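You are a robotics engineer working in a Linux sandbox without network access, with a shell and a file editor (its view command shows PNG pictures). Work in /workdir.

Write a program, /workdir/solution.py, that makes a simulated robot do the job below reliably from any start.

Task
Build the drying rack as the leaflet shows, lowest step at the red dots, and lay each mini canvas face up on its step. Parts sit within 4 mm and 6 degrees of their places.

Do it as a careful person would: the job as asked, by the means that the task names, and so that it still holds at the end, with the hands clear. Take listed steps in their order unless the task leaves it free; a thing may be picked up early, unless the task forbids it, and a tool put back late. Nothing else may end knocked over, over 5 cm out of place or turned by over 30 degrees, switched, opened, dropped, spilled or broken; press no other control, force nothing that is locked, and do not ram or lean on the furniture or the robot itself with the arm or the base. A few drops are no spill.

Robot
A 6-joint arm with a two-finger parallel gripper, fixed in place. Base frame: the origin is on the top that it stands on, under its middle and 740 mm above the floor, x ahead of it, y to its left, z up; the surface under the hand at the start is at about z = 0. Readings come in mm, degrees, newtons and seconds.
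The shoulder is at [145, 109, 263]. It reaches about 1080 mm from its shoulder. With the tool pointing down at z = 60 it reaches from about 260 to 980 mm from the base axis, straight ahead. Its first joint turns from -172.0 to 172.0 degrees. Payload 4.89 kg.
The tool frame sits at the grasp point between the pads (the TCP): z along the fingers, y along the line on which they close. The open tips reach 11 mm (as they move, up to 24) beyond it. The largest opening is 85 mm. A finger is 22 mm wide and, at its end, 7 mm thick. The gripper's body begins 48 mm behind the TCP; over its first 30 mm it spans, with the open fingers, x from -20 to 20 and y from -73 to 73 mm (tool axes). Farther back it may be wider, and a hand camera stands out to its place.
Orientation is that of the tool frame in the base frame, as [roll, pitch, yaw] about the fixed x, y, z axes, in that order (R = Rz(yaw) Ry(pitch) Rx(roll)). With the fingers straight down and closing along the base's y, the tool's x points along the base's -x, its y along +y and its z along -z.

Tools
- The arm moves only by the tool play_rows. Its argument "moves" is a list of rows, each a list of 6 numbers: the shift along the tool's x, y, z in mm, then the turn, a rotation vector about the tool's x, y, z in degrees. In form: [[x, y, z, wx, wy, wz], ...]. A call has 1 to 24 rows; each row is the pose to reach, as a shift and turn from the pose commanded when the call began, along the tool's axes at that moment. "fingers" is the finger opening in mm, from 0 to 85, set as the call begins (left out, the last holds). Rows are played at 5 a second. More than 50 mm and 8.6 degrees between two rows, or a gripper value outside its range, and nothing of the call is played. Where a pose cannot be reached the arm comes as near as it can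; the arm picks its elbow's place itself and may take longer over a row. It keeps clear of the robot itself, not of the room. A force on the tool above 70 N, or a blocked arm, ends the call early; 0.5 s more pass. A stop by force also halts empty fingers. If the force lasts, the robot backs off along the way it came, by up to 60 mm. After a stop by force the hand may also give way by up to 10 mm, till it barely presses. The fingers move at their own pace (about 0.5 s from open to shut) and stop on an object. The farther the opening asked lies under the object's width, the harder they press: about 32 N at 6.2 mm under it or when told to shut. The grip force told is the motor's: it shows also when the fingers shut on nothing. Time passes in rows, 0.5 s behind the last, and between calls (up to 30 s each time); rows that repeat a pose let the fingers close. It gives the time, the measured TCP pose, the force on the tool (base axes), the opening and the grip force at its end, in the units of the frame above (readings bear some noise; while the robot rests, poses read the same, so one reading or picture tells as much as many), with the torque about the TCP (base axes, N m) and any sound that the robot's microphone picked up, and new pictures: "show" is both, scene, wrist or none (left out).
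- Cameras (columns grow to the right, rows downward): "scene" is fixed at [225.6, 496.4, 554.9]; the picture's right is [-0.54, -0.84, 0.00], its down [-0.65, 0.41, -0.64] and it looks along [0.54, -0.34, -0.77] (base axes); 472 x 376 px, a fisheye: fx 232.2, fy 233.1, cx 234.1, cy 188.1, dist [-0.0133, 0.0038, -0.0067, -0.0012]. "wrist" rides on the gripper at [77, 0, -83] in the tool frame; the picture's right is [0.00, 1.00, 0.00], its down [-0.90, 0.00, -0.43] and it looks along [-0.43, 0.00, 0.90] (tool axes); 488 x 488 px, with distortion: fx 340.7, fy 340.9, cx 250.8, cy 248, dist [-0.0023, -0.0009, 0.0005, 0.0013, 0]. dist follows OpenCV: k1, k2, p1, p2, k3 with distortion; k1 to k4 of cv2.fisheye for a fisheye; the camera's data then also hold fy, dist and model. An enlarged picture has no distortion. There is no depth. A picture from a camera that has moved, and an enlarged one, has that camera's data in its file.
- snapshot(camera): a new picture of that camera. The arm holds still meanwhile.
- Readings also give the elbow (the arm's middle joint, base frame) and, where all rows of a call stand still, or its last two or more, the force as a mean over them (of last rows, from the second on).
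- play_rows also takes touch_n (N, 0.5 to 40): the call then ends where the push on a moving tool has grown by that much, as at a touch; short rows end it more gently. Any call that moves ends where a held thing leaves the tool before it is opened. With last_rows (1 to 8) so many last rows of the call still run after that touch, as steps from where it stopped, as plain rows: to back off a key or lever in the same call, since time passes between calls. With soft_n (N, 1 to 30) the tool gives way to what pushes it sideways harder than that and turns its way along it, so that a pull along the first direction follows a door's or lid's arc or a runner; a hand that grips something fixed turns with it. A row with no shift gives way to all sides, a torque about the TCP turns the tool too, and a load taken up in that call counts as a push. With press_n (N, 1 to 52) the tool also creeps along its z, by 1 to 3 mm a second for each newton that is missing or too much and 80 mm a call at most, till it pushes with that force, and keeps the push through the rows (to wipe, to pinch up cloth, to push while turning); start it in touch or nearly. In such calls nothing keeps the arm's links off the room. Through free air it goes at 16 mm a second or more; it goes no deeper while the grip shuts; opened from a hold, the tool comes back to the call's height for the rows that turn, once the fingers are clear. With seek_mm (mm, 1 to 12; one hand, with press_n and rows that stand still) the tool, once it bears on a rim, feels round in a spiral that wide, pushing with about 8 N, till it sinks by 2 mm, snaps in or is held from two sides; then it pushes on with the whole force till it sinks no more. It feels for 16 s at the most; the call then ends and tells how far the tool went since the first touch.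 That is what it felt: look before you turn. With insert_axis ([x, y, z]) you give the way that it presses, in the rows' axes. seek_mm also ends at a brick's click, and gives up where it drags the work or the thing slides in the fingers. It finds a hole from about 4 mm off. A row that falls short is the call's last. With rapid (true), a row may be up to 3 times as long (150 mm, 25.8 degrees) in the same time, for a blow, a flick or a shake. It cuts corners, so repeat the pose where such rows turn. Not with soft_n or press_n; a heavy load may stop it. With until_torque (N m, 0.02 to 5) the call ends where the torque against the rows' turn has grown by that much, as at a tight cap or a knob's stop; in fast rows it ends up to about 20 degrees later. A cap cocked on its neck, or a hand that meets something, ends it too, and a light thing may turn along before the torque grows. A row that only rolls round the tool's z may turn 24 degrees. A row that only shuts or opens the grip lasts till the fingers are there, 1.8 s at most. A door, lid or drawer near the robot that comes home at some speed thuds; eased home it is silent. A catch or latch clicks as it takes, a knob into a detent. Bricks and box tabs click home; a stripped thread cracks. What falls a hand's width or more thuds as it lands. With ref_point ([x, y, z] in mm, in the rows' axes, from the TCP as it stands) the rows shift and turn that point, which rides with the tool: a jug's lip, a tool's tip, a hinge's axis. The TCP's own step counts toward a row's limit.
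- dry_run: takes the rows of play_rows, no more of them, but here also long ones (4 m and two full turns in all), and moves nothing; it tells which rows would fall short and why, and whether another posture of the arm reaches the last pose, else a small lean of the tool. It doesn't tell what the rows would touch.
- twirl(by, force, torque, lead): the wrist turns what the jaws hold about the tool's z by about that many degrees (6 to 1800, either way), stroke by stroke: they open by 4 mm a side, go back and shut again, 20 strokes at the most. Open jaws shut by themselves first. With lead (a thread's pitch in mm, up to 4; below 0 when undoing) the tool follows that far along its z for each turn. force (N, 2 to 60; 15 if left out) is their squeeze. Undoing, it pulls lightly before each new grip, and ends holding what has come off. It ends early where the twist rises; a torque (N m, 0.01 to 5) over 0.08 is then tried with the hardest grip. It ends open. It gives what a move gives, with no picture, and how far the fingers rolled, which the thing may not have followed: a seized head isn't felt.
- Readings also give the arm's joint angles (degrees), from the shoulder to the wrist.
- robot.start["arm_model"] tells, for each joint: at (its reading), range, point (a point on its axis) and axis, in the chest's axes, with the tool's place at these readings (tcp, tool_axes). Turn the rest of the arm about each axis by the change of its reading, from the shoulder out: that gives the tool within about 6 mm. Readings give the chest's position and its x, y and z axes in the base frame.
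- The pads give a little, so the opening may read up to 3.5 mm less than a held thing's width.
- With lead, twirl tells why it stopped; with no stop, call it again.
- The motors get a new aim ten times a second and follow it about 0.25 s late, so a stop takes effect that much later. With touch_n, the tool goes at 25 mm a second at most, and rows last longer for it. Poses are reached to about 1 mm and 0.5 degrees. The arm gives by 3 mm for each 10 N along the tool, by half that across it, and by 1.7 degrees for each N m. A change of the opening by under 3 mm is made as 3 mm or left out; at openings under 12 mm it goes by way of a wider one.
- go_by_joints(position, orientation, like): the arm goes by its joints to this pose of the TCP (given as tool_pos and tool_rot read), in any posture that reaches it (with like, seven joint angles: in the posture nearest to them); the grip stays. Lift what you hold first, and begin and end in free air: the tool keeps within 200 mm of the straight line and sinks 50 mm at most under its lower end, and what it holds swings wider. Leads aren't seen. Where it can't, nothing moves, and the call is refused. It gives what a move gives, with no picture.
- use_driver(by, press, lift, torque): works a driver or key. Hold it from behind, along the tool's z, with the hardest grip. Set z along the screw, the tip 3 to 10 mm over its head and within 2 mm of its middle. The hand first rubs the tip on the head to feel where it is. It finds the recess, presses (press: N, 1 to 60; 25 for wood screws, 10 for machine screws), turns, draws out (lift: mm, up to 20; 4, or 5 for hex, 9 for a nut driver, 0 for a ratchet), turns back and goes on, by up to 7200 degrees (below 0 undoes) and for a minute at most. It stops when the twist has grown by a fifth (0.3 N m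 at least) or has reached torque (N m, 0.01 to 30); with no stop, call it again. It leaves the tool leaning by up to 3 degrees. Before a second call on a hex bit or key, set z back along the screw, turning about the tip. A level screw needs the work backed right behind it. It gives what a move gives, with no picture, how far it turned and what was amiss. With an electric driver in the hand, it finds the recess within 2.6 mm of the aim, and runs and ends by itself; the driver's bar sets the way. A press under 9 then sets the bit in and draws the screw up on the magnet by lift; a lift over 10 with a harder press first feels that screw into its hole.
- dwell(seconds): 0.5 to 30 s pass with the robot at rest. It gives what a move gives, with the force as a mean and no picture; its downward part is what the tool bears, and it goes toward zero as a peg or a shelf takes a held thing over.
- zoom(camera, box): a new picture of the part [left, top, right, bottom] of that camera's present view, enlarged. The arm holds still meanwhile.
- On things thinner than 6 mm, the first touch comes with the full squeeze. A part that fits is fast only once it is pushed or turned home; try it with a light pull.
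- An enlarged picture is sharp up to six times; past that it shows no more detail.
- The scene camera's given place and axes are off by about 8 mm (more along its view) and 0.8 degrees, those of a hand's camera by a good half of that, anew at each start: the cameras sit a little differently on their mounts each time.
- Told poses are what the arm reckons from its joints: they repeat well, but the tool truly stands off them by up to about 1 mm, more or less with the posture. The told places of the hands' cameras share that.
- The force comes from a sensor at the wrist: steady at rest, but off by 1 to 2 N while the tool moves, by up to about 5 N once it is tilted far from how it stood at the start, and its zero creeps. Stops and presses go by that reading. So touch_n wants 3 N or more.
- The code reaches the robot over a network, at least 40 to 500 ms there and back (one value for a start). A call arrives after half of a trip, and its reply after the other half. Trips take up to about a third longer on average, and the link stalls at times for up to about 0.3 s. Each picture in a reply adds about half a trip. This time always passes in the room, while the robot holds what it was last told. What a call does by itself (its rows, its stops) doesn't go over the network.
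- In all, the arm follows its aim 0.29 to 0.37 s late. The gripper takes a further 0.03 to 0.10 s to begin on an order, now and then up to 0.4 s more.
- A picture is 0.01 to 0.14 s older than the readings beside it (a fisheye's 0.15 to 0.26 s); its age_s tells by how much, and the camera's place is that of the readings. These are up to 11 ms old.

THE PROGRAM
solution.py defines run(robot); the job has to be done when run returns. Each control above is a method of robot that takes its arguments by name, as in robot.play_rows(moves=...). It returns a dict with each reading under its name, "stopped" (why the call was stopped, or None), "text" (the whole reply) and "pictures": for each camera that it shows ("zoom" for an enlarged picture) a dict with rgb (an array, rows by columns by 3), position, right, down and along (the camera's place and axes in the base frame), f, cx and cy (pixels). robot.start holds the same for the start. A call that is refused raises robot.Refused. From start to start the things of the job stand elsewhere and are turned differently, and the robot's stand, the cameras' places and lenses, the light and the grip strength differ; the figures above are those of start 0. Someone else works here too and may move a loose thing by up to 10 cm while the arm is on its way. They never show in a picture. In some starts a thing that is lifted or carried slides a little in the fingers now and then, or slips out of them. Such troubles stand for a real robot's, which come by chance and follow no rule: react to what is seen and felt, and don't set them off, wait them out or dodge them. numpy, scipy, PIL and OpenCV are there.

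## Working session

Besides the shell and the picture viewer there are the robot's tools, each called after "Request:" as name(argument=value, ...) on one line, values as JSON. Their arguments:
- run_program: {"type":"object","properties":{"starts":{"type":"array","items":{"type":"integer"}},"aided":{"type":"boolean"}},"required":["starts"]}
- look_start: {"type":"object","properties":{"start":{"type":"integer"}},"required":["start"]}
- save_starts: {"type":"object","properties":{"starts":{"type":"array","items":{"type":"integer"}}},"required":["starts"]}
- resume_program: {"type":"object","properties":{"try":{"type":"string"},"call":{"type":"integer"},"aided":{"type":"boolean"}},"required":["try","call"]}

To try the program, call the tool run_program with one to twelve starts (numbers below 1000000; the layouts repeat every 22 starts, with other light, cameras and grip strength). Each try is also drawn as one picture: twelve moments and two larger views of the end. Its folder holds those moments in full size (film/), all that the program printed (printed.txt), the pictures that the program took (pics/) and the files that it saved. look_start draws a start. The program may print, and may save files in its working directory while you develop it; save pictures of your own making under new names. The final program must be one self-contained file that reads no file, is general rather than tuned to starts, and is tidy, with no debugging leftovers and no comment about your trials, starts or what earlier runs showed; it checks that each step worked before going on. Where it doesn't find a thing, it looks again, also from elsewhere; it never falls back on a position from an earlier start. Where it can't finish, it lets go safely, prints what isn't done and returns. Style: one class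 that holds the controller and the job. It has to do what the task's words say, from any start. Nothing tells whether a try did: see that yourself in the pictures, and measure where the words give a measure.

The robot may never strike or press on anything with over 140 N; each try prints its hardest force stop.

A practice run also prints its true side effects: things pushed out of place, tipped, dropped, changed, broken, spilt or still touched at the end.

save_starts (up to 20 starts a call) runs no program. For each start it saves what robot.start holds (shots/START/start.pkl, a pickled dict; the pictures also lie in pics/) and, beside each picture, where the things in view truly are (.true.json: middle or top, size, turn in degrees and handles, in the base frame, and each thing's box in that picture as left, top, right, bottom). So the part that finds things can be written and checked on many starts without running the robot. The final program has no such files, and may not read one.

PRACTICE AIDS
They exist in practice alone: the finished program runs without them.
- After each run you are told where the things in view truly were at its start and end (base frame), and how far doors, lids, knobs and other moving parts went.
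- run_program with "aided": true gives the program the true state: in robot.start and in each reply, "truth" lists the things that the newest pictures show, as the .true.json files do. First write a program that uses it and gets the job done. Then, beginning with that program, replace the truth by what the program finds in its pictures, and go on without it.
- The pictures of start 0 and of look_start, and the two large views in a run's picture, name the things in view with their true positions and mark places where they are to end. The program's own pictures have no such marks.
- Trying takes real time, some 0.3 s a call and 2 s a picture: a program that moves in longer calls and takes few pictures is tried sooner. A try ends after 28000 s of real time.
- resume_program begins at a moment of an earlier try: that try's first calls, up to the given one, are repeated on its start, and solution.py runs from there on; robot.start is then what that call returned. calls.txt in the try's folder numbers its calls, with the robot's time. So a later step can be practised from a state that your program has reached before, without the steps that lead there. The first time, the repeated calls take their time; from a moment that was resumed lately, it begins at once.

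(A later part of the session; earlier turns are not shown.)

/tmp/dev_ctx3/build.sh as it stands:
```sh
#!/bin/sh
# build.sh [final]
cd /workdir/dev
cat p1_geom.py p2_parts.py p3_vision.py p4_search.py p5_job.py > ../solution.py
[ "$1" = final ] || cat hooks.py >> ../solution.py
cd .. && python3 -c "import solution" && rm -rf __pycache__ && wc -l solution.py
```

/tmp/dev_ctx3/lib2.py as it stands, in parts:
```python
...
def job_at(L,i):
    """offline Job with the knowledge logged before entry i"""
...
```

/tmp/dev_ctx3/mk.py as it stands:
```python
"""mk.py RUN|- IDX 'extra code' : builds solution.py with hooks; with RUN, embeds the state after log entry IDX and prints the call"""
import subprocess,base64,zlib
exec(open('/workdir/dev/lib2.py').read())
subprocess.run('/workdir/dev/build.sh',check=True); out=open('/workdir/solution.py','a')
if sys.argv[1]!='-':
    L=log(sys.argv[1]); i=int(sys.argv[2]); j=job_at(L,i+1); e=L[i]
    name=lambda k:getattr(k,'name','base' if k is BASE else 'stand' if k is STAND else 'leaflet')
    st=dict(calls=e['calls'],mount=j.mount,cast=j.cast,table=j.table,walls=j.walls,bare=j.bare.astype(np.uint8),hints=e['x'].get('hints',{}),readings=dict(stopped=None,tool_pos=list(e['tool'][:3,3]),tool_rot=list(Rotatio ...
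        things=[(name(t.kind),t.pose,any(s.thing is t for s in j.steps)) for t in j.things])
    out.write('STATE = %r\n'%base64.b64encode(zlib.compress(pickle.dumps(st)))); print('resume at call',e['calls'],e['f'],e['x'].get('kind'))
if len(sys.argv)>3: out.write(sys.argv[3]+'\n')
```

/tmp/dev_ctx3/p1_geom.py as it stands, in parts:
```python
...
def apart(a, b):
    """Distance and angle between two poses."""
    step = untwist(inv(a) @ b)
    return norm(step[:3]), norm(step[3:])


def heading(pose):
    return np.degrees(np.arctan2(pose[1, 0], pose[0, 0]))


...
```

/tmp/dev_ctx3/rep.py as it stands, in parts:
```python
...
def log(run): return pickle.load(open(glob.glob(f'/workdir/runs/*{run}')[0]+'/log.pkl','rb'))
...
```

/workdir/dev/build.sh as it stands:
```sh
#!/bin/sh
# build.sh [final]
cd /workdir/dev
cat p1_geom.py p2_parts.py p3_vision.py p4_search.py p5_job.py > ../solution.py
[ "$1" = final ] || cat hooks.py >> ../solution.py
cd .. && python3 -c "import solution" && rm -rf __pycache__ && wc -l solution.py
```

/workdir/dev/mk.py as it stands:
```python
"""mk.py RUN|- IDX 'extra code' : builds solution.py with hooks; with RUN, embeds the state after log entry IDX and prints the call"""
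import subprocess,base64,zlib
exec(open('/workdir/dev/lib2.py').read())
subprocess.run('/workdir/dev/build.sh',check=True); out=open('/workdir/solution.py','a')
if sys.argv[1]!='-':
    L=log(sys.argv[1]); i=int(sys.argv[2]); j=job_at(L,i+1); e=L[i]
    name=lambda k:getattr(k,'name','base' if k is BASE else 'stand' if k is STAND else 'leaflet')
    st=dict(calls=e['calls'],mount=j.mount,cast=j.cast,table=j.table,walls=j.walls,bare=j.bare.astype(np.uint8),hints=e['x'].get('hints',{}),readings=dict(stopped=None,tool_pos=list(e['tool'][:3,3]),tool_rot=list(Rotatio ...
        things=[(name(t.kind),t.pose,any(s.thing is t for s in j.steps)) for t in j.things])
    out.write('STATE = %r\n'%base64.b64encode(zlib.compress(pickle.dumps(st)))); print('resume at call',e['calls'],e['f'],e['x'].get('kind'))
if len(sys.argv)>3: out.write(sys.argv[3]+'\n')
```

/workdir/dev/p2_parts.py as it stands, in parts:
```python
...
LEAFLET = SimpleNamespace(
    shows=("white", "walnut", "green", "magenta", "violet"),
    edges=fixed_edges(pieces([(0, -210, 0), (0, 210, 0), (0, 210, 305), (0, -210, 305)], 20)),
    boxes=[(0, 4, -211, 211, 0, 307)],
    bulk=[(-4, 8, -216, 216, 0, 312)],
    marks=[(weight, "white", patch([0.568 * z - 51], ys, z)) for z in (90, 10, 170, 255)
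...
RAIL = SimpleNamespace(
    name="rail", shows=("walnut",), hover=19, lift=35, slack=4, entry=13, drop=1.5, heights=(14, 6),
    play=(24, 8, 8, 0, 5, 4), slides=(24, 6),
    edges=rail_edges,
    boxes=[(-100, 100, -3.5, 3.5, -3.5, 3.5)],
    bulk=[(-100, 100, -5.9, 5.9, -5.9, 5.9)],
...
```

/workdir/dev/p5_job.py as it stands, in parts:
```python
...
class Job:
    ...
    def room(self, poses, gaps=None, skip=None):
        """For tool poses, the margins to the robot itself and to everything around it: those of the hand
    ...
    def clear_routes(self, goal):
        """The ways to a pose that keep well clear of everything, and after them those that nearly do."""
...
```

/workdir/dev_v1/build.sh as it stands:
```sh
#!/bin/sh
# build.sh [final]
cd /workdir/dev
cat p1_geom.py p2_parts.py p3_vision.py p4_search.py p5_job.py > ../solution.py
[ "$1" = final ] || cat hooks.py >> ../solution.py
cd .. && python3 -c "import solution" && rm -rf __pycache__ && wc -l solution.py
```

View /tmp/o.png

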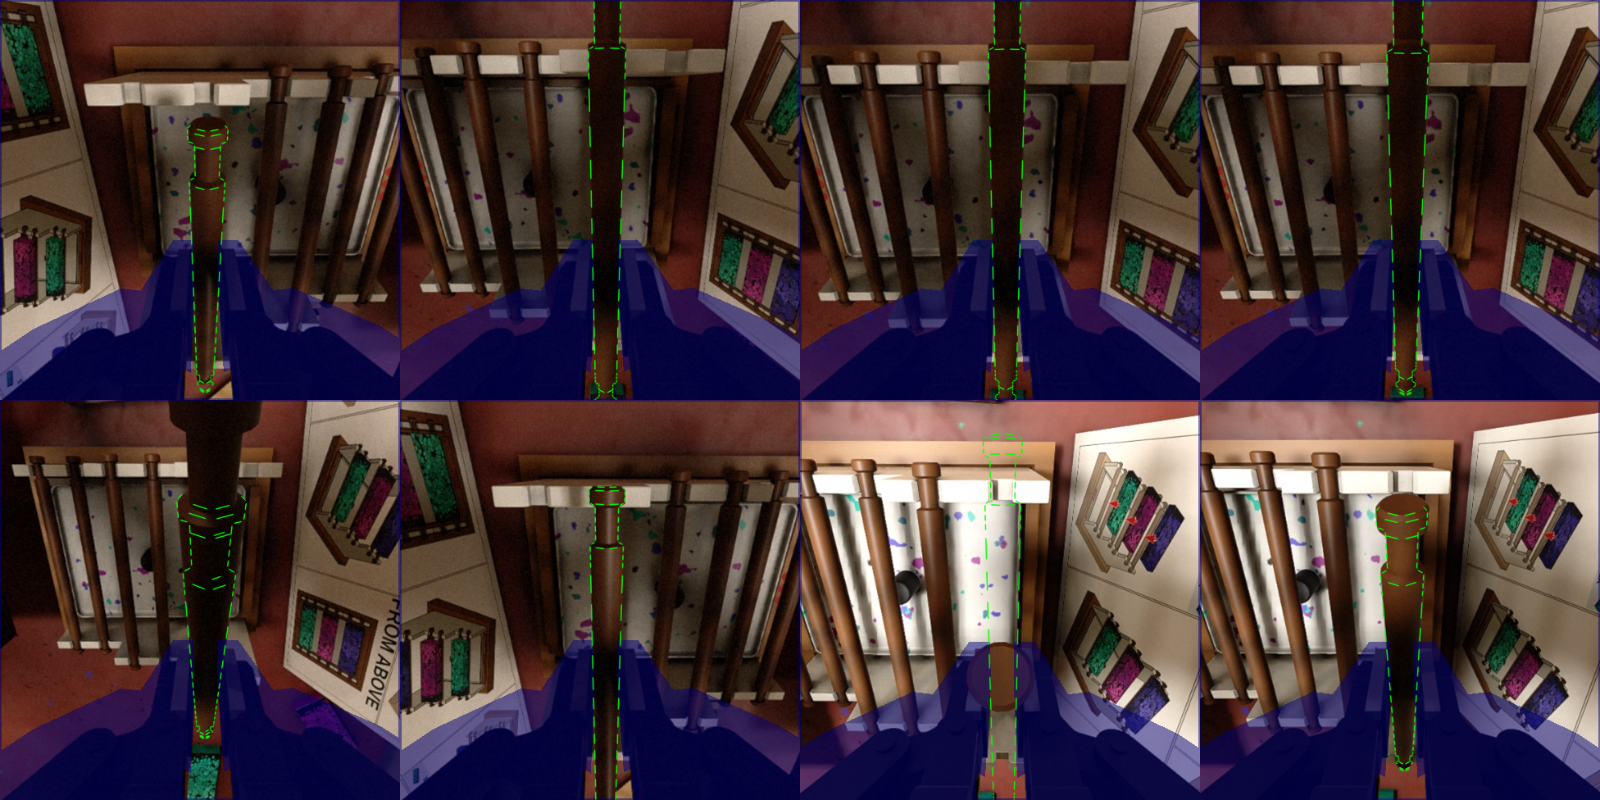

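```bash
cd /workdir && cat > /tmp/t2.py <<'E'
exec(open('/workdir/dev/lib2.py').read())
for run,i in (('030_start3',597),('026_start12',513)):
    L=log(run)
    k=[k for k in range(i) if L[k]['f']=='feel_grip'][-1]
    j=job_at(L,k); j.tool=j.aim=L[k]['tool']; j.gap=L[k]['gap']
    pl=[e for e in L[:k] if e['f']=='plan'][-1]
    j.things=[t for t in j.things if not (t.kind is RAIL and apart(t.pose,pl['x']['pose'])[0]<3)]
    j.held=SimpleNamespace(kind=RAIL,grip=L[k]['x']['grip'],gaps=(25,11.7))
    e=[e for e in L[k:i] if e['f']=='play'][0]
    path=next(j.clear_routes(e['x']['goal']))
    print(run,len(path),e['x']['n'],'t',L[k]['t'],e['t'],[t[0:2] for t in e['truth'] if 'leaf' in t[0]],[ (t.pose[:3,3]) for t in j.things if t.kind is LEAFLET])
    r=j.room(path)
    for p,a,b in list(zip(path,*r))[::3]: print(p[:3,3],'%.0f own %.0f free %.0f'%(heading(p),a,b))
E
python3 /tmp/t2.py; tail -22 runs/030_start3/printed.txt | cut -c1-200
```

```text
030_start3 51 50 t 597.9 612.0 [('leaflet', [573.0, -95.0, 133.0])] [array([ 488. , -103.3,   -0. ])]
[218.5 317.8  79.8] 54 own 31 free 40
[218.5 317.8 163.9] 54 own 31 free 45
[218.5 317.8 230. ] 54 own 25 free 45
[246.3 301.2 230. ] 67 own 28 free 53
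[281.5 274.8 230. ] 84 own 35 free 73
[313.  244.2 230. ] 101 own 44 free 105
[340.4 210.2 230. ] 119 own 56 free 147
[363.2 173.1 230. ] 136 own 69 free 128
[381.2 133.6 230. ] 153 own 83 free 97
[394.   92.3 230. ] 171 own 97 free 79
[401.7  49.9 230. ] -172 own 112 free 73
[403.9   7.1 230. ] -155 own 122 free 71
[400.9 -35.6 230. ] -137 own 128 free 65
[392.6 -77.3 230. ] -120 own 128 free 66
[ 379.2 -117.6  230. ] -103 own 127 free 69
[ 366.3 -145.8  230. ] -90 own 127 free 69
[ 366.3 -145.8  198.7] -90 own 110 free 38
026_start12 41 40 t 512.5 523.4 [('leaflet', [551.0, -25.0, 133.0])] [array([460.3, -23. ,   0. ])]
[239.  479.8  77.4] -120 own 153 free 53
[216.5 419.5 138.5] -120 own 158 free 114
[192.4 355.  203.8] -120 own 72 free 162
[187.9 327.1 230. ] -123 own 17 free 164
[222.4 310.8 230. ] -139 own 20 free 162
[257.1 289.3 230. ] -157 own 26 free 146
[289.1 264.  230. ] -174 own 35 free 119
[317.8 235.2 230. ] 168 own 45 free 84
[343.  203.3 230. ] 150 own 57 free 68
[364.2 168.7 230. ] 132 own 70 free 63
[381.2 132.  230. ] 115 own 83 free 63
[393.9  93.5 230. ] 97 own 97 free 64
[397.6  77.8 223.6] 90 own 102 free 58
[397.6  77.8 191.7] 90 own 102 free 29
drops [('tray', 0.35), ('side', 0.8)]
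Taking up the tray again: the tray slipped out
Taking up the side again: the side slipped out
Taking up the rail again: the rail does not go down in its place
Taking up the rail again: the rail slid in the fingers
The rack is built and the canvases lie on it.
```

```bash
cd /workdir && ls runs/030_start3/film; python3 -c "
import cv2
im=cv2.imread('runs/030_start3/film.png'); print(im.shape)
cv2.imwrite('/tmp/o.png',cv2.resize(im,None,fx=1400/im.shape[1],fy=1400/im.shape[1],interpolation=cv2.INTER_AREA))"
```

```text
00_0s.png
01_37s.png
02_67s.png
03_107s.png
04_156s.png
05_239s.png
06_320s.png
07_450s.png
08_622s.png
09_810s.png
10_901s.png
11_1025s.png
(1000, 1280, 3)
```

View /tmp/o.png

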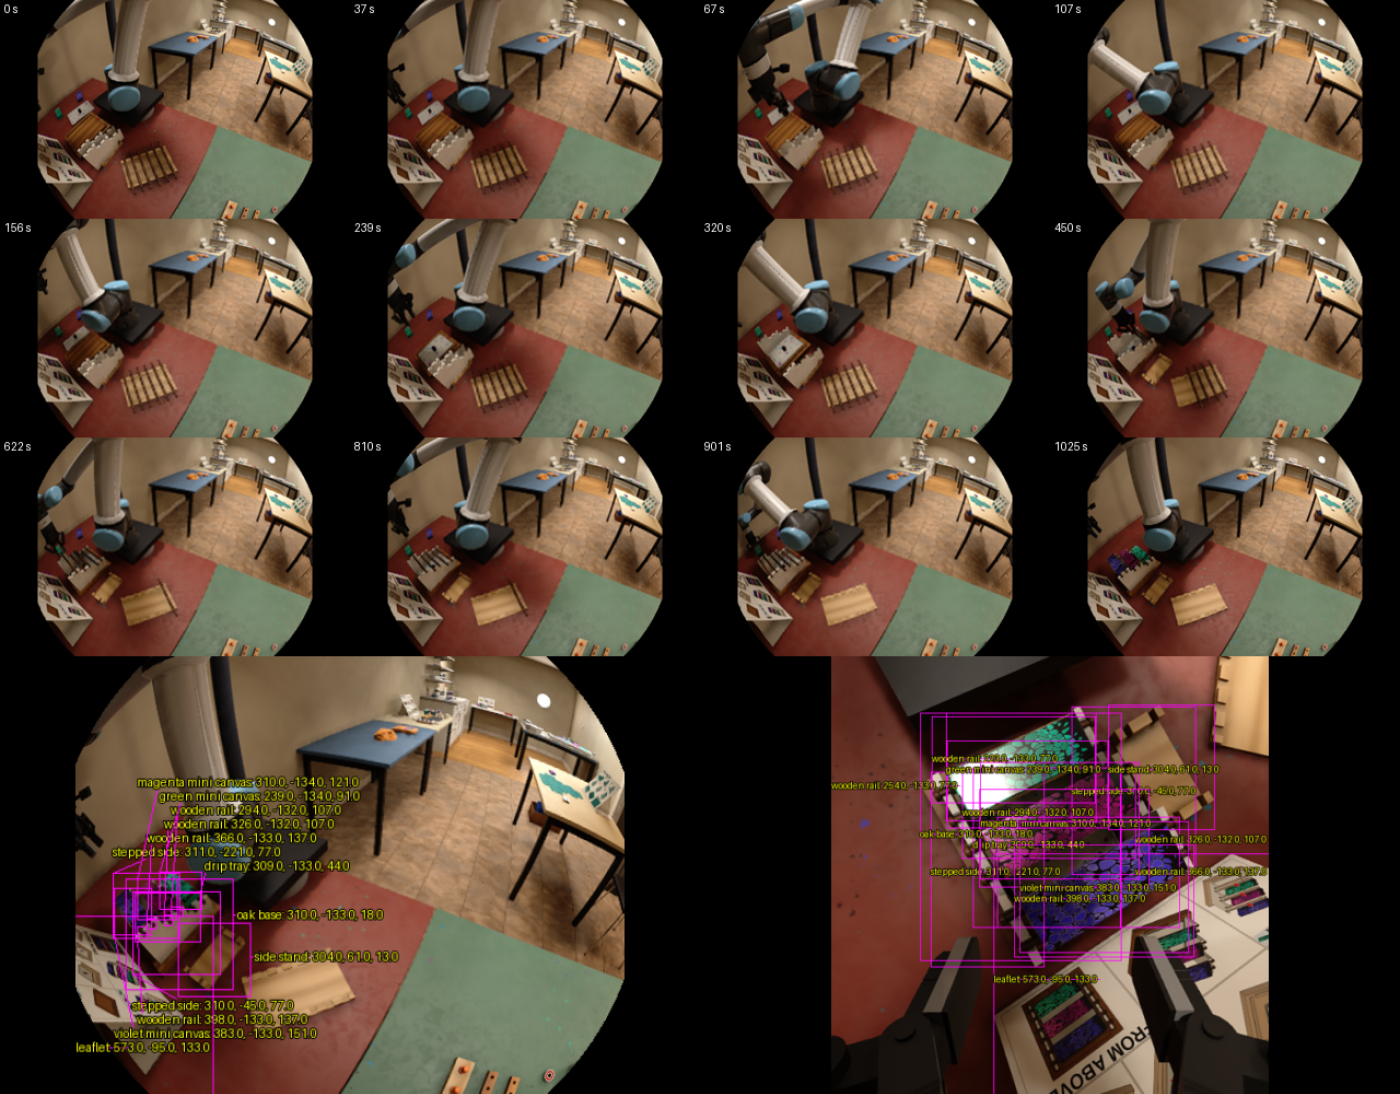

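```bash
cd /workdir && python3 dev/mk.py 030_start7 216
```

```text
1652 solution.py
resume at call 122 do tray
```

Request:
resume_program(try="030_start7", call=122, aided=true)

```text
start 7: the program ran to its end; ended at 912 s after 354 calls; force stops 0; side effects: none; picture: runs/031_start7/film.png
truly, at the start (base frame, mm): drip tray middle [267.0, -355.0, 15.0], turned -93.0 degrees; stepped side middle [344.0, 86.0, 72.0], turned -83.0 degrees; stepped side middle [350.0, 41.0, 72.0], turned -83.0 degrees; wooden rail middle [157.0, 307.0, 14.0], turned -114.0 degrees; wooden rail middle [190.0, 293.0, 14.0], turned -114.0 degrees; wooden rail middle [223.0, 278.0, 14.0], turned -114.0 degrees; wooden rail middle [256.0, 263.0, 14.0], turned -114.0 degrees; wooden rail middle [289.0, 249.0, 14.0], turned -114.0 degrees; wooden rail middle [322.0, 234.0, 14.0], turned -114.0 degrees; green mini canvas middle [314.0, -539.0, 9.0], turned -98.0 degrees; magenta mini canvas middle [420.0, -619.0, 9.0], turned 93.0 degrees; violet mini canvas middle [149.0, -541.0, 9.0], turned 101.0 degrees; leaflet middle [568.0, -259.0, 133.0], turned -90.0 degrees; oak base middle [310.0, -133.0, 18.0], turned -90.0 degrees
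truly, at the end (base frame, mm): drip tray middle [308.0, -133.0, 44.0], turned 90.0 degrees; stepped side middle [310.0, -45.0, 77.0], turned -90.0 degrees; stepped side middle [310.0, -221.0, 77.0], turned -90.0 degrees; wooden rail middle [399.0, -133.0, 137.0], turned -90.0 degrees; wooden rail middle [366.0, -133.0, 137.0], turned 90.0 degrees; wooden rail middle [327.0, -134.0, 107.0], turned 90.0 degrees; wooden rail middle [295.0, -134.0, 107.0], turned 90.0 degrees; wooden rail middle [254.0, -134.0, 77.0], turned 90.0 degrees; wooden rail middle [223.0, -134.0, 77.0], turned -90.0 degrees; green mini canvas middle [238.0, -134.0, 91.0], turned -90.0 degrees; magenta mini canvas middle [311.0, -134.0, 121.0], turned -90.0 degrees; violet mini canvas middle [382.0, -134.0, 151.0], turned -90.0 degrees; leaflet middle [568.0, -259.0, 133.0], turned -90.0 degrees; oak base middle [310.0, -133.0, 18.0], turned -90.0 degrees; side stand middle [347.0, 64.0, 13.0], turned -83.0 degrees
The rack is built and the canvases lie on it.
```

```bash
cd /workdir && python3 dev/rep.py b 031; python3 dev/mk.py 030_start3 565
```

```text
031_start7 t912 rack(310, -133, 0) [ 0.  -0.  -0.2 -0. ] | tray rec.. z0.7 | side.. z0.1 | side.. z-0.1 | rail.. z0.4 | rail.. z-0.4 | rail.. z0.2 | rail.. z-0.1 | rail.. z0.3 | rail.. z0.3 | gree.. z-1.4 | mage.. z-0.2 | viol.. z0.3
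1652 solution.py
resume at call 318 do rail
```

Request:
resume_program(try="030_start3", call=318, aided=true)

```text
start 3: the program ran to its end; ended at 936 s after 185 calls; force stops 0; side effects: none; picture: runs/032_start3/film.png
truly, at the start (base frame, mm): drip tray middle [230.0, -359.0, 15.0], turned -98.0 degrees; stepped side middle [302.0, 84.0, 72.0], turned -86.0 degrees; stepped side middle [306.0, 39.0, 72.0], turned -86.0 degrees; wooden rail middle [181.0, 329.0, 14.0], turned -126.0 degrees; wooden rail middle [211.0, 308.0, 14.0], turned -126.0 degrees; wooden rail middle [240.0, 287.0, 14.0], turned -126.0 degrees; wooden rail middle [269.0, 266.0, 14.0], turned -126.0 degrees; wooden rail middle [298.0, 245.0, 14.0], turned -126.0 degrees; wooden rail middle [327.0, 224.0, 14.0], turned -126.0 degrees; green mini canvas middle [365.0, -560.0, 9.0], turned -94.0 degrees; magenta mini canvas middle [575.0, -435.0, 9.0], turned -56.0 degrees; violet mini canvas middle [131.0, -555.0, 9.0], turned -111.0 degrees; leaflet middle [573.0, -95.0, 133.0], turned -87.0 degrees; oak base middle [310.0, -133.0, 18.0], turned -90.0 degrees; side stand middle [304.0, 61.0, 13.0], turned -86.0 degrees
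truly, at the end (base frame, mm): drip tray middle [309.0, -133.0, 44.0], turned 90.0 degrees; stepped side middle [310.0, -45.0, 77.0], turned -90.0 degrees; stepped side middle [310.0, -221.0, 77.0], turned -90.0 degrees; wooden rail middle [398.0, -133.0, 137.0], turned 90.0 degrees; wooden rail middle [366.0, -134.0, 137.0], turned 90.0 degrees; wooden rail middle [326.0, -133.0, 107.0], turned 90.0 degrees; wooden rail middle [294.0, -133.0, 107.0], turned 90.0 degrees; wooden rail middle [254.0, -133.0, 77.0], turned -90.0 degrees; wooden rail middle [223.0, -134.0, 77.0], turned 90.0 degrees; green mini canvas middle [239.0, -134.0, 91.0], turned -90.0 degrees; magenta mini canvas middle [311.0, -134.0, 121.0], turned -90.0 degrees; violet mini canvas middle [383.0, -133.0, 151.0], turned -90.0 degrees; oak base middle [310.0, -133.0, 18.0], turned -90.0 degrees; leaflet middle [573.0, -95.0, 133.0], turned -87.0 degrees; side stand middle [304.0, 61.0, 13.0], turned -86.0 degrees
Taking up the rail again: the rail slipped out
The rack is built and the canvases lie on it.
```

```bash
cd /workdir && python3 dev/rep.py b 032; python3 dev/rep.py 032_start3 0 110 | cut -c1-200 | grep -v "fit rail \[.*,.*,"
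```

```text
032_start3 t936 rack(310, -133, 0) [ 0.2 -0.4  1.  -0. ] | rail. <<21 the rail slipped out')>> | rail rec.. z-0.9 | rail.. z-1.1 | gree.. z-1.0 | mage.. z-0.5 | viol.. z-0.3
0 FIND_RACK t0 call 0 cpu0 
1 PLAN rail True grip [ 12.    0.  -19.5   0.    0.    0. ] to [ 366.3 -133.4  138.     0.     0.    90. ] cpu1
2  play {'fingers': 25} left [0.  0.1 0. ] gap 24.3 [-1.8, 0.1, 0.7]  
8  fit rail [0] q0.48 moved [ 0.1  0.3  0.   0.  -0.  -0.1] [-0.3 -0.2 0.0 p-0.0 y0.1]
10  play {'touch_n': 5} left [0.1 0.4 0.4] gap 24.3 [-0.6, 0.0, -0.5]  
11  play {'fingers': 4.699999999999999} left [0.1 0.4 0.3] gap 11.8 [-0.3, 0.0, -0.1]  
15  fit rail [1] q0.64 moved [0.2 0.1 0.  0.  0.  0. ] [-0.4 0.0 0.8 p-0.2 y-0.3]
16  fit rail [1] q0.64 moved [ 0.2  0.1 -0.4  0.   0.5  0.1] [-0.4 0.0 0.3 p0.3 y-0.2]
19  play {} left [-14.4 336.7  38.4] gap 4.9 [-0.4, 0.3, -0.7] stopped in row 21: the held thing left t Trouble('the rail slipped out')
20 TRAVEL t606 call 332 cpu2 Trouble('the rail slipped out')
21 DO t606 call 332 cpu4 Trouble('the rail slipped out')
30  hunt [2, 3] [array([294.7, 226.9,  15.2])]
47  hunt [4, 5, 6, 7] [array([284.3, 239.7,   9.2]), array([294. , 227.1,  10.3])]
66  search walnut 4 [0.54, 0.48, 0.48]
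67  search walnut 4 [0.55, 0.5, 0.46]
72 RECOVER cpu22  [(array([181.6, 329.7,  14. ]), 'tilt 0 yaw -126'), (array([295. , 225.2,  14. ]), 'tilt 0 yaw -51')] truth [([181.0, 329.0, 14.0], -126.0, 0), ([295.0, 225.0, 14.0], -51.0, 113)]
82  fit rail [8, 9] q0.64 moved [-0.4 -1.2 -0.1  0.   0.  -0. ] [0.2 -0.5 0.9 p0.1 y-0.0]
83  fit rail [8, 9] q0.64 moved [-0.4 -1.2 -0.3  0.   0.2  0. ] [0.3 -0.5 0.8 p0.2 y0.0]
84  fit rail [8, 9] q0.63 moved [-0.1 -0.5 -0.  -0.   0.   0.1] [-0.5 -0.8 1.0 p0.1 y0.1]
85  fit rail [8, 9] q0.62 moved [-0.  -0.9  2.6  0.  -1.5 -0.2] [-0.4 -1.2 3.6 p-1.5 y-0.2]
86  fit rail [8, 9] q0.64 moved [ 0.4 -0.5  0.   0.   0.1 -0.1] [0.1 -0.8 1.0 p0.1 y-0.1]
87  fit rail [8, 9] q0.64 moved [ 0.5 -0.5  0.1 -0.   0.3 -0. ] [0.1 -0.8 1.1 p0.3 y-0.1]
88  fit rail [8, 9] q0.62 moved [-0.  -0.5  0.   0.  -0.  -0.2] [-0.4 0.2 1.0 p0.0 y-0.2]
89  fit rail [8, 9] q0.62 moved [-0.  -0.5  0.1 -0.  -0.  -0.2] [-0.4 0.2 1.0 p-0.0 y-0.3]
91 PLAN rail True grip [ -12.    -0.   -19.5   -0.    -0.  -180. ] to [ 366.3 -133.4  138.     0.     0.    90. ] cpu1
92  play {'fingers': 25} left [0.  0.1 0. ] gap 24.7 [-1.0, 1.1, 0.3]  
98  fit rail [10] q0.54 moved [-0.6 -0.6  0.   0.   0.  -0.1] [-0.8 -0.4 0.0 p0.0 y-0.1]
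100  play {'touch_n': 5} left [ 0.6 -0.3  0.2] gap 24.7 [-0.7, 0.5, -0.7]  
101  play {'fingers': 4.699999999999999} left [ 0.6 -0.3  0.2] gap 11.8 [-0.8, 0.7, -0.5]  
105  fit rail [11] q0.59 moved [ 0.6 -0.1  0.  -0.  -0.  -0.1] [0.5 0.2 0.2 p0.1 y-0.1]
106  fit rail [11] q0.59 moved [ 0.6 -0.1 -0.1 -0.   0.9  0. ] [0.5 0.3 0.1 p1.0 y0.0]
```

```bash
cd /workdir && python3 dev/mk.py - 0
```

```text
1652 solution.py
```

Request:
run_program(starts=[22,23,24,26,27,31,32,33,34,39], aided=true)

```text
start 22: the program ran to its end; ended at 984 s after 437 calls; force stops 0; side effects: none; picture: runs/033_start22/film.png
truly, at the start (base frame, mm): drip tray middle [315.0, -144.0, 15.0], turned -88.0 degrees; stepped side middle [327.0, 279.0, 72.0], turned -106.0 degrees; stepped side middle [315.0, 236.0, 72.0], turned -106.0 degrees; wooden rail middle [235.0, 481.0, 14.0], turned -104.0 degrees; wooden rail middle [270.0, 472.0, 14.0], turned -104.0 degrees; wooden rail middle [305.0, 463.0, 14.0], turned -104.0 degrees; wooden rail middle [340.0, 454.0, 14.0], turned -104.0 degrees; wooden rail middle [375.0, 445.0, 14.0], turned -104.0 degrees; wooden rail middle [410.0, 437.0, 14.0], turned -104.0 degrees; green mini canvas middle [357.0, -340.0, 9.0], turned -122.0 degrees; magenta mini canvas middle [546.0, -328.0, 9.0], turned -19.0 degrees; leaflet middle [563.0, -11.0, 133.0], turned -86.0 degrees; oak base middle [310.0, 67.0, 18.0], turned -90.0 degrees
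truly, at the end (base frame, mm): drip tray middle [309.0, 67.0, 44.0], turned -90.0 degrees; stepped side middle [311.0, 155.0, 77.0], turned -90.0 degrees; stepped side middle [311.0, -21.0, 77.0], turned -90.0 degrees; wooden rail middle [399.0, 67.0, 137.0], turned 90.0 degrees; wooden rail middle [366.0, 66.0, 137.0], turned 90.0 degrees; wooden rail middle [327.0, 67.0, 107.0], turned 90.0 degrees; wooden rail middle [294.0, 67.0, 107.0], turned 90.0 degrees; wooden rail middle [255.0, 67.0, 77.0], turned 90.0 degrees; wooden rail middle [223.0, 67.0, 77.0], turned 90.0 degrees; green mini canvas middle [239.0, 67.0, 91.0], turned -90.0 degrees; magenta mini canvas middle [311.0, 67.0, 121.0], turned -90.0 degrees; violet mini canvas middle [383.0, 67.0, 151.0], turned -90.0 degrees; leaflet middle [563.0, -11.0, 133.0], turned -86.0 degrees; oak base middle [310.0, 67.0, 18.0], turned -90.0 degrees; side stand middle [321.0, 257.0, 13.0], turned -106.0 degrees
Taking up the violet canvas again: the violet canvas is not where it was
The rack is built and the canvases lie on it.

start 23: the program ran to its end; ended at 884 s after 447 calls; force stops 0; side effects: none; picture: runs/033_start23/film.png
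truly, at the start (base frame, mm): drip tray middle [284.0, -355.0, 15.0], turned -101.0 degrees; stepped side middle [352.0, 75.0, 72.0], turned -97.0 degrees; stepped side middle [347.0, 30.0, 72.0], turned -97.0 degrees; wooden rail middle [254.0, 231.0, 14.0], turned -69.0 degrees; wooden rail middle [288.0, 244.0, 14.0], turned -69.0 degrees; wooden rail middle [321.0, 257.0, 14.0], turned -69.0 degrees; wooden rail middle [355.0, 270.0, 14.0], turned -69.0 degrees; wooden rail middle [388.0, 283.0, 14.0], turned -69.0 degrees; wooden rail middle [422.0, 296.0, 14.0], turned -69.0 degrees; green mini canvas middle [382.0, -583.0, 9.0], turned -75.0 degrees; magenta mini canvas middle [531.0, -543.0, 9.0], turned -53.0 degrees; violet mini canvas middle [209.0, -552.0, 9.0], turned -127.0 degrees; leaflet middle [579.0, -214.0, 133.0], turned -90.0 degrees; oak base middle [310.0, -133.0, 18.0], turned -90.0 degrees
truly, at the end (base frame, mm): drip tray middle [311.0, -133.0, 44.0], turned -90.0 degrees; stepped side middle [310.0, -45.0, 77.0], turned -90.0 degrees; stepped side middle [310.0, -221.0, 77.0], turned -90.0 degrees; wooden rail middle [222.0, -133.0, 77.0], turned 90.0 degrees; wooden rail middle [254.0, -133.0, 77.0], turned 90.0 degrees; wooden rail middle [294.0, -133.0, 107.0], turned 90.0 degrees; wooden rail middle [326.0, -133.0, 107.0], turned 90.0 degrees; wooden rail middle [366.0, -133.0, 137.0], turned 90.0 degrees; wooden rail middle [398.0, -133.0, 137.0], turned 90.0 degrees; green mini canvas middle [238.0, -134.0, 91.0], turned -90.0 degrees; magenta mini canvas middle [310.0, -134.0, 121.0], turned -90.0 degrees; violet mini canvas middle [382.0, -133.0, 151.0], turned -90.0 degrees; leaflet middle [579.0, -214.0, 133.0], turned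 -90.0 degrees; oak base middle [310.0, -133.0, 18.0], turned -90.0 degrees; side stand middle [349.0, 52.0, 13.0], turned -97.0 degrees
The rack is built and the canvases lie on it.

start 24: the program ran to its end; ended at 815 s after 400 calls; force stops 0; side effects: none; picture: runs/033_start24/film.png
truly, at the start (base frame, mm): drip tray middle [490.0, 1.0, 15.0], turned -42.0 degrees; stepped side middle [209.0, 300.0, 72.0], turned -51.0 degrees; stepped side middle [237.0, 265.0, 72.0], turned -51.0 degrees; wooden rail middle [8.0, 410.0, 14.0], turned -61.0 degrees; wooden rail middle [39.0, 427.0, 14.0], turned -61.0 degrees; wooden rail middle [71.0, 444.0, 14.0], turned -61.0 degrees; wooden rail middle [103.0, 462.0, 14.0], turned -61.0 degrees; wooden rail middle [134.0, 479.0, 14.0], turned -61.0 degrees; wooden rail middle [166.0, 496.0, 14.0], turned -61.0 degrees; green mini canvas middle [696.0, -157.0, 9.0], turned 162.0 degrees; magenta mini canvas middle [767.0, 45.0, 9.0], turned -12.0 degrees; violet mini canvas middle [406.0, -219.0, 9.0], turned -161.0 degrees; rail cradle middle [87.0, 453.0, 7.0], turned 29.0 degrees; side stand middle [223.0, 283.0, 13.0], turned -51.0 degrees
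truly, at the end (base frame, mm): drip tray middle [313.0, 125.0, 44.0], turned 135.0 degrees; stepped side middle [251.0, 187.0, 77.0], turned -45.0 degrees; stepped side middle [376.0, 63.0, 77.0], turned -45.0 degrees; wooden rail middle [375.0, 188.0, 137.0], turned 135.0 degrees; wooden rail middle [353.0, 165.0, 137.0], turned 135.0 degrees; wooden rail middle [324.0, 137.0, 107.0], turned 135.0 degrees; wooden rail middle [274.0, 86.0, 77.0], turned 135.0 degrees; wooden rail middle [252.0, 63.0, 77.0], turned 135.0 degrees; wooden rail middle [302.0, 114.0, 107.0], turned -45.0 degrees; green mini canvas middle [262.0, 74.0, 91.0], turned -45.0 degrees; magenta mini canvas middle [314.0, 125.0, 121.0], turned -45.0 degrees; violet mini canvas middle [365.0, 175.0, 151.0], turned -45.0 degrees; leaflet middle [549.0, 276.0, 133.0], turned -45.0 degrees; oak base middle [313.0, 125.0, 18.0], turned -45.0 degrees; side stand middle [223.0, 283.0, 13.0], turned -51.0 degrees
The rack is built and the canvases lie on it.

start 26: the program ran to its end; ended at 832 s after 402 calls; force stops 0; side effects: none; picture: runs/033_start26/film.png
truly, at the start (base frame, mm): drip tray middle [339.0, -154.0, 15.0], turned -91.0 degrees; stepped side middle [328.0, 276.0, 72.0], turned -101.0 degrees; stepped side middle [319.0, 232.0, 72.0], turned -101.0 degrees; wooden rail middle [196.0, 490.0, 14.0], turned -111.0 degrees; wooden rail middle [230.0, 477.0, 14.0], turned -111.0 degrees; wooden rail middle [263.0, 464.0, 14.0], turned -111.0 degrees; wooden rail middle [297.0, 452.0, 14.0], turned -111.0 degrees; wooden rail middle [331.0, 439.0, 14.0], turned -111.0 degrees; wooden rail middle [364.0, 426.0, 14.0], turned -111.0 degrees; green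 mini canvas middle [333.0, -298.0, 9.0], turned -170.0 degrees; violet mini canvas middle [128.0, -355.0, 9.0], turned 160.0 degrees; side stand middle [324.0, 254.0, 13.0], turned -101.0 degrees; leaflet middle [574.0, 6.0, 133.0], turned -91.0 degrees; oak base middle [310.0, 67.0, 18.0], turned -90.0 degrees; rail cradle middle [280.0, 458.0, 7.0], turned -21.0 degrees
truly, at the end (base frame, mm): drip tray middle [311.0, 67.0, 44.0], turned -90.0 degrees; stepped side middle [310.0, 155.0, 77.0], turned -90.0 degrees; stepped side middle [310.0, -21.0, 77.0], turned -90.0 degrees; wooden rail middle [398.0, 67.0, 137.0], turned 90.0 degrees; wooden rail middle [366.0, 67.0, 137.0], turned 90.0 degrees; wooden rail middle [326.0, 67.0, 107.0], turned 90.0 degrees; wooden rail middle [294.0, 67.0, 107.0], turned 90.0 degrees; wooden rail middle [254.0, 68.0, 77.0], turned 90.0 degrees; wooden rail middle [222.0, 68.0, 77.0], turned 90.0 degrees; green mini canvas middle [238.0, 67.0, 91.0], turned -90.0 degrees; magenta mini canvas middle [311.0, 67.0, 121.0], turned -90.0 degrees; violet mini canvas middle [382.0, 67.0, 151.0], turned -90.0 degrees; leaflet middle [574.0, 6.0, 133.0], turned -91.0 degrees; oak base middle [310.0, 67.0, 18.0], turned -90.0 degrees; side stand middle [324.0, 254.0, 13.0], turned -101.0 degrees
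The rack is built and the canvases lie on it.

start 27: the program ran to its end; ended at 759 s after 404 calls; force stops 0; side effects: none; picture: runs/033_start27/film.png
truly, at the start (base frame, mm): drip tray middle [517.0, -116.0, 15.0], turned -44.0 degrees; stepped side middle [251.0, 235.0, 72.0], turned -44.0 degrees; stepped side middle [284.0, 204.0, 72.0], turned -44.0 degrees; wooden rail middle [106.0, 345.0, 14.0], turned -48.0 degrees; wooden rail middle [133.0, 369.0, 14.0], turned -48.0 degrees; wooden rail middle [160.0, 393.0, 14.0], turned -48.0 degrees; wooden rail middle [186.0, 417.0, 14.0], turned -48.0 degrees; wooden rail middle [213.0, 442.0, 14.0], turned -48.0 degrees; wooden rail middle [240.0, 466.0, 14.0], turned -48.0 degrees; green mini canvas middle [737.0, -237.0, 9.0], turned 127.0 degrees; magenta mini canvas middle [810.0, -135.0, 9.0], turned -45.0 degrees; violet mini canvas middle [583.0, -311.0, 9.0], turned -97.0 degrees; oak base middle [384.0, 55.0, 18.0], turned -45.0 degrees; leaflet middle [621.0, 181.0, 133.0], turned -50.0 degrees
truly, at the end (base frame, mm): drip tray middle [385.0, 55.0, 44.0], turned 135.0 degrees; stepped side middle [322.0, 117.0, 77.0], turned -45.0 degrees; stepped side middle [446.0, -8.0, 77.0], turned -45.0 degrees; wooden rail middle [322.0, -8.0, 77.0], turned 135.0 degrees; wooden rail middle [344.0, 15.0, 77.0], turned 135.0 degrees; wooden rail middle [372.0, 44.0, 107.0], turned 135.0 degrees; wooden rail middle [395.0, 66.0, 107.0], turned 135.0 degrees; wooden rail middle [424.0, 94.0, 137.0], turned 135.0 degrees; wooden rail middle [446.0, 117.0, 137.0], turned 135.0 degrees; green mini canvas middle [333.0, 4.0, 91.0], turned -45.0 degrees; magenta mini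 canvas middle [385.0, 55.0, 121.0], turned -45.0 degrees; violet mini canvas middle [435.0, 106.0, 151.0], turned -45.0 degrees; leaflet middle [621.0, 181.0, 133.0], turned -50.0 degrees; oak base middle [384.0, 55.0, 18.0], turned -45.0 degrees; side stand middle [268.0, 219.0, 13.0], turned -44.0 degrees
The rack is built and the canvases lie on it.

start 31: the program ran to its end; ended at 802 s after 404 calls; force stops 0; side effects: none; picture: runs/033_start31/film.png
truly, at the start (base frame, mm): drip tray middle [483.0, -2.0, 15.0], turned -46.0 degrees; stepped side middle [171.0, 286.0, 72.0], turned -35.0 degrees; stepped side middle [208.0, 260.0, 72.0], turned -35.0 degrees; wooden rail middle [35.0, 394.0, 14.0], turned -33.0 degrees; wooden rail middle [54.0, 424.0, 14.0], turned -33.0 degrees; wooden rail middle [74.0, 455.0, 14.0], turned -33.0 degrees; wooden rail middle [93.0, 485.0, 14.0], turned -33.0 degrees; wooden rail middle [113.0, 515.0, 14.0], turned -33.0 degrees; wooden rail middle [132.0, 546.0, 14.0], turned -33.0 degrees; green mini canvas middle [588.0, -173.0, 9.0], turned -54.0 degrees; magenta mini canvas middle [714.0, -5.0, 9.0], turned -163.0 degrees; violet mini canvas middle [431.0, -247.0, 9.0], turned -27.0 degrees; leaflet middle [537.0, 276.0, 133.0], turned -48.0 degrees; oak base middle [313.0, 125.0, 18.0], turned -45.0 degrees
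truly, at the end (base frame, mm): drip tray middle [313.0, 125.0, 44.0], turned 135.0 degrees; stepped side middle [251.0, 188.0, 77.0], turned -45.0 degrees; stepped side middle [376.0, 63.0, 77.0], turned -45.0 degrees; wooden rail middle [251.0, 63.0, 77.0], turned 135.0 degrees; wooden rail middle [273.0, 86.0, 77.0], turned 135.0 degrees; wooden rail middle [302.0, 114.0, 107.0], turned 135.0 degrees; wooden rail middle [324.0, 137.0, 107.0], turned 135.0 degrees; wooden rail middle [353.0, 165.0, 137.0], turned -45.0 degrees; wooden rail middle [376.0, 188.0, 137.0], turned 135.0 degrees; green mini canvas middle [262.0, 74.0, 91.0], turned -45.0 degrees; magenta mini canvas middle [313.0, 125.0, 121.0], turned -45.0 degrees; violet mini canvas middle [364.0, 177.0, 151.0], turned -45.0 degrees; leaflet middle [537.0, 276.0, 133.0], turned -48.0 degrees; oak base middle [313.0, 125.0, 18.0], turned -45.0 degrees; side stand middle [189.0, 273.0, 13.0], turned -35.0 degrees
The rack is built and the canvases lie on it.

start 32: the program ran to its end; ended at 1039 s after 514 calls; force stops 0; side effects: none; picture: runs/033_start32/film.png
truly, at the start (base frame, mm): drip tray middle [467.0, -24.0, 15.0], turned -46.0 degrees; stepped side middle [183.0, 298.0, 72.0], turned -38.0 degrees; stepped side middle [219.0, 270.0, 72.0], turned -38.0 degrees; wooden rail middle [57.0, 388.0, 14.0], turned -30.0 degrees; wooden rail middle [75.0, 419.0, 14.0], turned -30.0 degrees; wooden rail middle [93.0, 450.0, 14.0], turned -30.0 degrees; wooden rail middle [111.0, 481.0, 14.0], turned -30.0 degrees; wooden rail middle [129.0, 513.0, 14.0], turned -30.0 degrees; wooden rail middle [147.0, 544.0, 14.0], turned -30.0 degrees; green mini canvas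 middle [645.0, -169.0, 9.0], turned -39.0 degrees; violet mini canvas middle [431.0, -302.0, 9.0], turned 65.0 degrees; side stand middle [201.0, 284.0, 13.0], turned -38.0 degrees; rail cradle middle [102.0, 466.0, 7.0], turned 60.0 degrees; oak base middle [313.0, 125.0, 18.0], turned -45.0 degrees
truly, at the end (base frame, mm): drip tray middle [314.0, 126.0, 44.0], turned 135.0 degrees; stepped side middle [251.0, 187.0, 77.0], turned -45.0 degrees; stepped side middle [375.0, 63.0, 77.0], turned -45.0 degrees; wooden rail middle [252.0, 63.0, 77.0], turned 135.0 degrees; wooden rail middle [274.0, 86.0, 77.0], turned 135.0 degrees; wooden rail middle [376.0, 187.0, 137.0], turned 135.0 degrees; wooden rail middle [302.0, 114.0, 107.0], turned 135.0 degrees; wooden rail middle [325.0, 137.0, 107.0], turned 135.0 degrees; wooden rail middle [353.0, 165.0, 137.0], turned 135.0 degrees; green mini canvas middle [262.0, 75.0, 91.0], turned -45.0 degrees; magenta mini canvas middle [314.0, 125.0, 121.0], turned -45.0 degrees; violet mini canvas middle [364.0, 176.0, 151.0], turned -45.0 degrees; leaflet middle [589.0, 232.0, 133.0], turned -43.0 degrees; oak base middle [313.0, 125.0, 18.0], turned -45.0 degrees; side stand middle [201.0, 284.0, 13.0], turned -38.0 degrees
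Taking up the magenta canvas again: there is no clear way
Taking up the violet canvas again: the violet canvas slipped out
The rack is built and the canvases lie on it.

start 33: the program ran to its end; ended at 978 s after 486 calls; force stops 0; side effects: none; picture: runs/033_start33/film.png
truly, at the start (base frame, mm): drip tray middle [468.0, -40.0, 15.0], turned -48.0 degrees; stepped side middle [158.0, 274.0, 72.0], turned -33.0 degrees; stepped side middle [196.0, 250.0, 72.0], turned -33.0 degrees; wooden rail middle [29.0, 403.0, 14.0], turned -44.0 degrees; wooden rail middle [53.0, 429.0, 14.0], turned -44.0 degrees; wooden rail middle [78.0, 455.0, 14.0], turned -44.0 degrees; wooden rail middle [103.0, 481.0, 14.0], turned -44.0 degrees; wooden rail middle [128.0, 508.0, 14.0], turned -44.0 degrees; wooden rail middle [153.0, 534.0, 14.0], turned -44.0 degrees; green mini canvas middle [602.0, -167.0, 9.0], turned -38.0 degrees; magenta mini canvas middle [722.0, -45.0, 9.0], turned -37.0 degrees; violet mini canvas middle [518.0, -297.0, 9.0], turned -14.0 degrees; leaflet middle [536.0, 244.0, 133.0], turned -44.0 degrees; oak base middle [313.0, 125.0, 18.0], turned -45.0 degrees; side stand middle [177.0, 262.0, 13.0], turned -33.0 degrees
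truly, at the end (base frame, mm): drip tray middle [313.0, 125.0, 44.0], turned 135.0 degrees; stepped side middle [251.0, 187.0, 77.0], turned -45.0 degrees; stepped side middle [376.0, 63.0, 77.0], turned -45.0 degrees; wooden rail middle [252.0, 63.0, 77.0], turned 135.0 degrees; wooden rail middle [274.0, 86.0, 77.0], turned 135.0 degrees; wooden rail middle [302.0, 114.0, 107.0], turned 135.0 degrees; wooden rail middle [324.0, 136.0, 107.0], turned 135.0 degrees; wooden rail middle [353.0, 165.0, 137.0], turned 135.0 degrees; wooden rail middle [375.0, 187.0, 137.0], turned 135.0 degrees; green mini canvas middle [263.0, 74.0, 91.0], turned -45.0 degrees; magenta mini canvas middle [313.0, 125.0, 121.0], turned -45.0 degrees; violet mini canvas middle [364.0, 176.0, 151.0], turned -45.0 degrees; leaflet middle [536.0, 244.0, 133.0], turned -44.0 degrees; oak base middle [313.0, 125.0, 18.0], turned -45.0 degrees; side stand middle [177.0, 262.0, 13.0], turned -33.0 degrees
Taking up the rail again: the rail slipped out
Taking up the green canvas again: the green canvas is not where it was
Taking up the green canvas again: the green canvas slid in the fingers
The rack is built and the canvases lie on it.

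start 34: the program ran to its end; ended at 808 s after 402 calls; force stops 0; side effects: none; picture: runs/033_start34/film.png
truly, at the start (base frame, mm): drip tray middle [314.0, -171.0, 15.0], turned -88.0 degrees; stepped side middle [316.0, 272.0, 72.0], turned -93.0 degrees; stepped side middle [313.0, 227.0, 72.0], turned -93.0 degrees; wooden rail middle [248.0, 499.0, 14.0], turned -120.0 degrees; wooden rail middle [279.0, 481.0, 14.0], turned -120.0 degrees; wooden rail middle [310.0, 463.0, 14.0], turned -120.0 degrees; wooden rail middle [342.0, 446.0, 14.0], turned -120.0 degrees; wooden rail middle [373.0, 428.0, 14.0], turned -120.0 degrees; wooden rail middle [404.0, 410.0, 14.0], turned -120.0 degrees; green mini canvas middle [353.0, -368.0, 9.0], turned -93.0 degrees; magenta mini canvas middle [530.0, -374.0, 9.0], turned 42.0 degrees; violet mini canvas middle [205.0, -350.0, 9.0], turned -153.0 degrees; side stand middle [315.0, 250.0, 13.0], turned -93.0 degrees; oak base middle [310.0, 67.0, 18.0], turned -90.0 degrees; leaflet middle [551.0, -25.0, 133.0], turned -90.0 degrees; rail cradle middle [326.0, 454.0, 7.0], turned -30.0 degrees
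truly, at the end (base frame, mm): drip tray middle [311.0, 67.0, 44.0], turned -90.0 degrees; stepped side middle [310.0, 155.0, 77.0], turned -90.0 degrees; stepped side middle [310.0, -21.0, 77.0], turned -90.0 degrees; wooden rail middle [398.0, 67.0, 137.0], turned 90.0 degrees; wooden rail middle [366.0, 67.0, 137.0], turned 90.0 degrees; wooden rail middle [326.0, 67.0, 107.0], turned 90.0 degrees; wooden rail middle [294.0, 67.0, 107.0], turned 90.0 degrees; wooden rail middle [254.0, 67.0, 77.0], turned 90.0 degrees; wooden rail middle [222.0, 67.0, 77.0], turned 90.0 degrees; green mini canvas middle [239.0, 4.0, 91.0], turned -89.0 degrees; magenta mini canvas middle [311.0, 67.0, 121.0], turned -90.0 degrees; violet mini canvas middle [382.0, 67.0, 151.0], turned -90.0 degrees; leaflet middle [551.0, -25.0, 133.0], turned -90.0 degrees; oak base middle [310.0, 67.0, 18.0], turned -90.0 degrees; side stand middle [315.0, 250.0, 13.0], turned -93.0 degrees
The rack is built and the canvases lie on it.

start 39: the program ran to its end; ended at 1016 s after 479 calls; force stops 0; side effects: none; picture: runs/033_start39/film.png
truly, at the start (base frame, mm): drip tray middle [92.0, -297.0, 15.0], turned -137.0 degrees; stepped side middle [434.0, -50.0, 72.0], turned -133.0 degrees; stepped side middle [404.0, -83.0, 72.0], turned -133.0 degrees; wooden rail middle [400.0, 195.0, 14.0], turned -110.0 degrees; wooden rail middle [434.0, 183.0, 14.0], turned -110.0 degrees; wooden rail middle [468.0, 170.0, 14.0], turned -110.0 degrees; wooden rail middle [501.0, 158.0, 14.0], turned -110.0 degrees; wooden rail middle [535.0, 145.0, 14.0], turned -110.0 degrees; wooden rail middle [569.0, 133.0, 14.0], turned -110.0 degrees; green mini canvas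 middle [35.0, -494.0, 9.0], turned -99.0 degrees; magenta mini canvas middle [140.0, -601.0, 9.0], turned -126.0 degrees; violet mini canvas middle [-167.0, -351.0, 9.0], turned 17.0 degrees; leaflet middle [395.0, -413.0, 133.0], turned -136.0 degrees; oak base middle [267.0, -172.0, 18.0], turned -135.0 degrees
truly, at the end (base frame, mm): drip tray middle [297.0, -203.0, 44.0], turned -135.0 degrees; stepped side middle [359.0, -140.0, 77.0], turned -135.0 degrees; stepped side middle [234.0, -264.0, 77.0], turned -135.0 degrees; wooden rail middle [285.0, -191.0, 107.0], turned 45.0 degrees; wooden rail middle [234.0, -139.0, 77.0], turned 45.0 degrees; wooden rail middle [257.0, -162.0, 77.0], turned 45.0 degrees; wooden rail middle [307.0, -213.0, 107.0], turned 45.0 degrees; wooden rail middle [335.0, -242.0, 137.0], turned 45.0 degrees; wooden rail middle [358.0, -263.0, 137.0], turned 45.0 degrees; green mini canvas middle [244.0, -152.0, 91.0], turned -135.0 degrees; magenta mini canvas middle [296.0, -202.0, 121.0], turned -135.0 degrees; violet mini canvas middle [346.0, -254.0, 151.0], turned -135.0 degrees; leaflet middle [397.0, -415.0, 133.0], turned -136.0 degrees; oak base middle [296.0, -202.0, 18.0], turned -135.0 degrees; side stand middle [419.0, -67.0, 13.0], turned -133.0 degrees
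Taking up the green canvas again: the green canvas is not where it was
Taking up the violet canvas again: the violet canvas is not where it was
The rack is built and the canvases lie on it.
```

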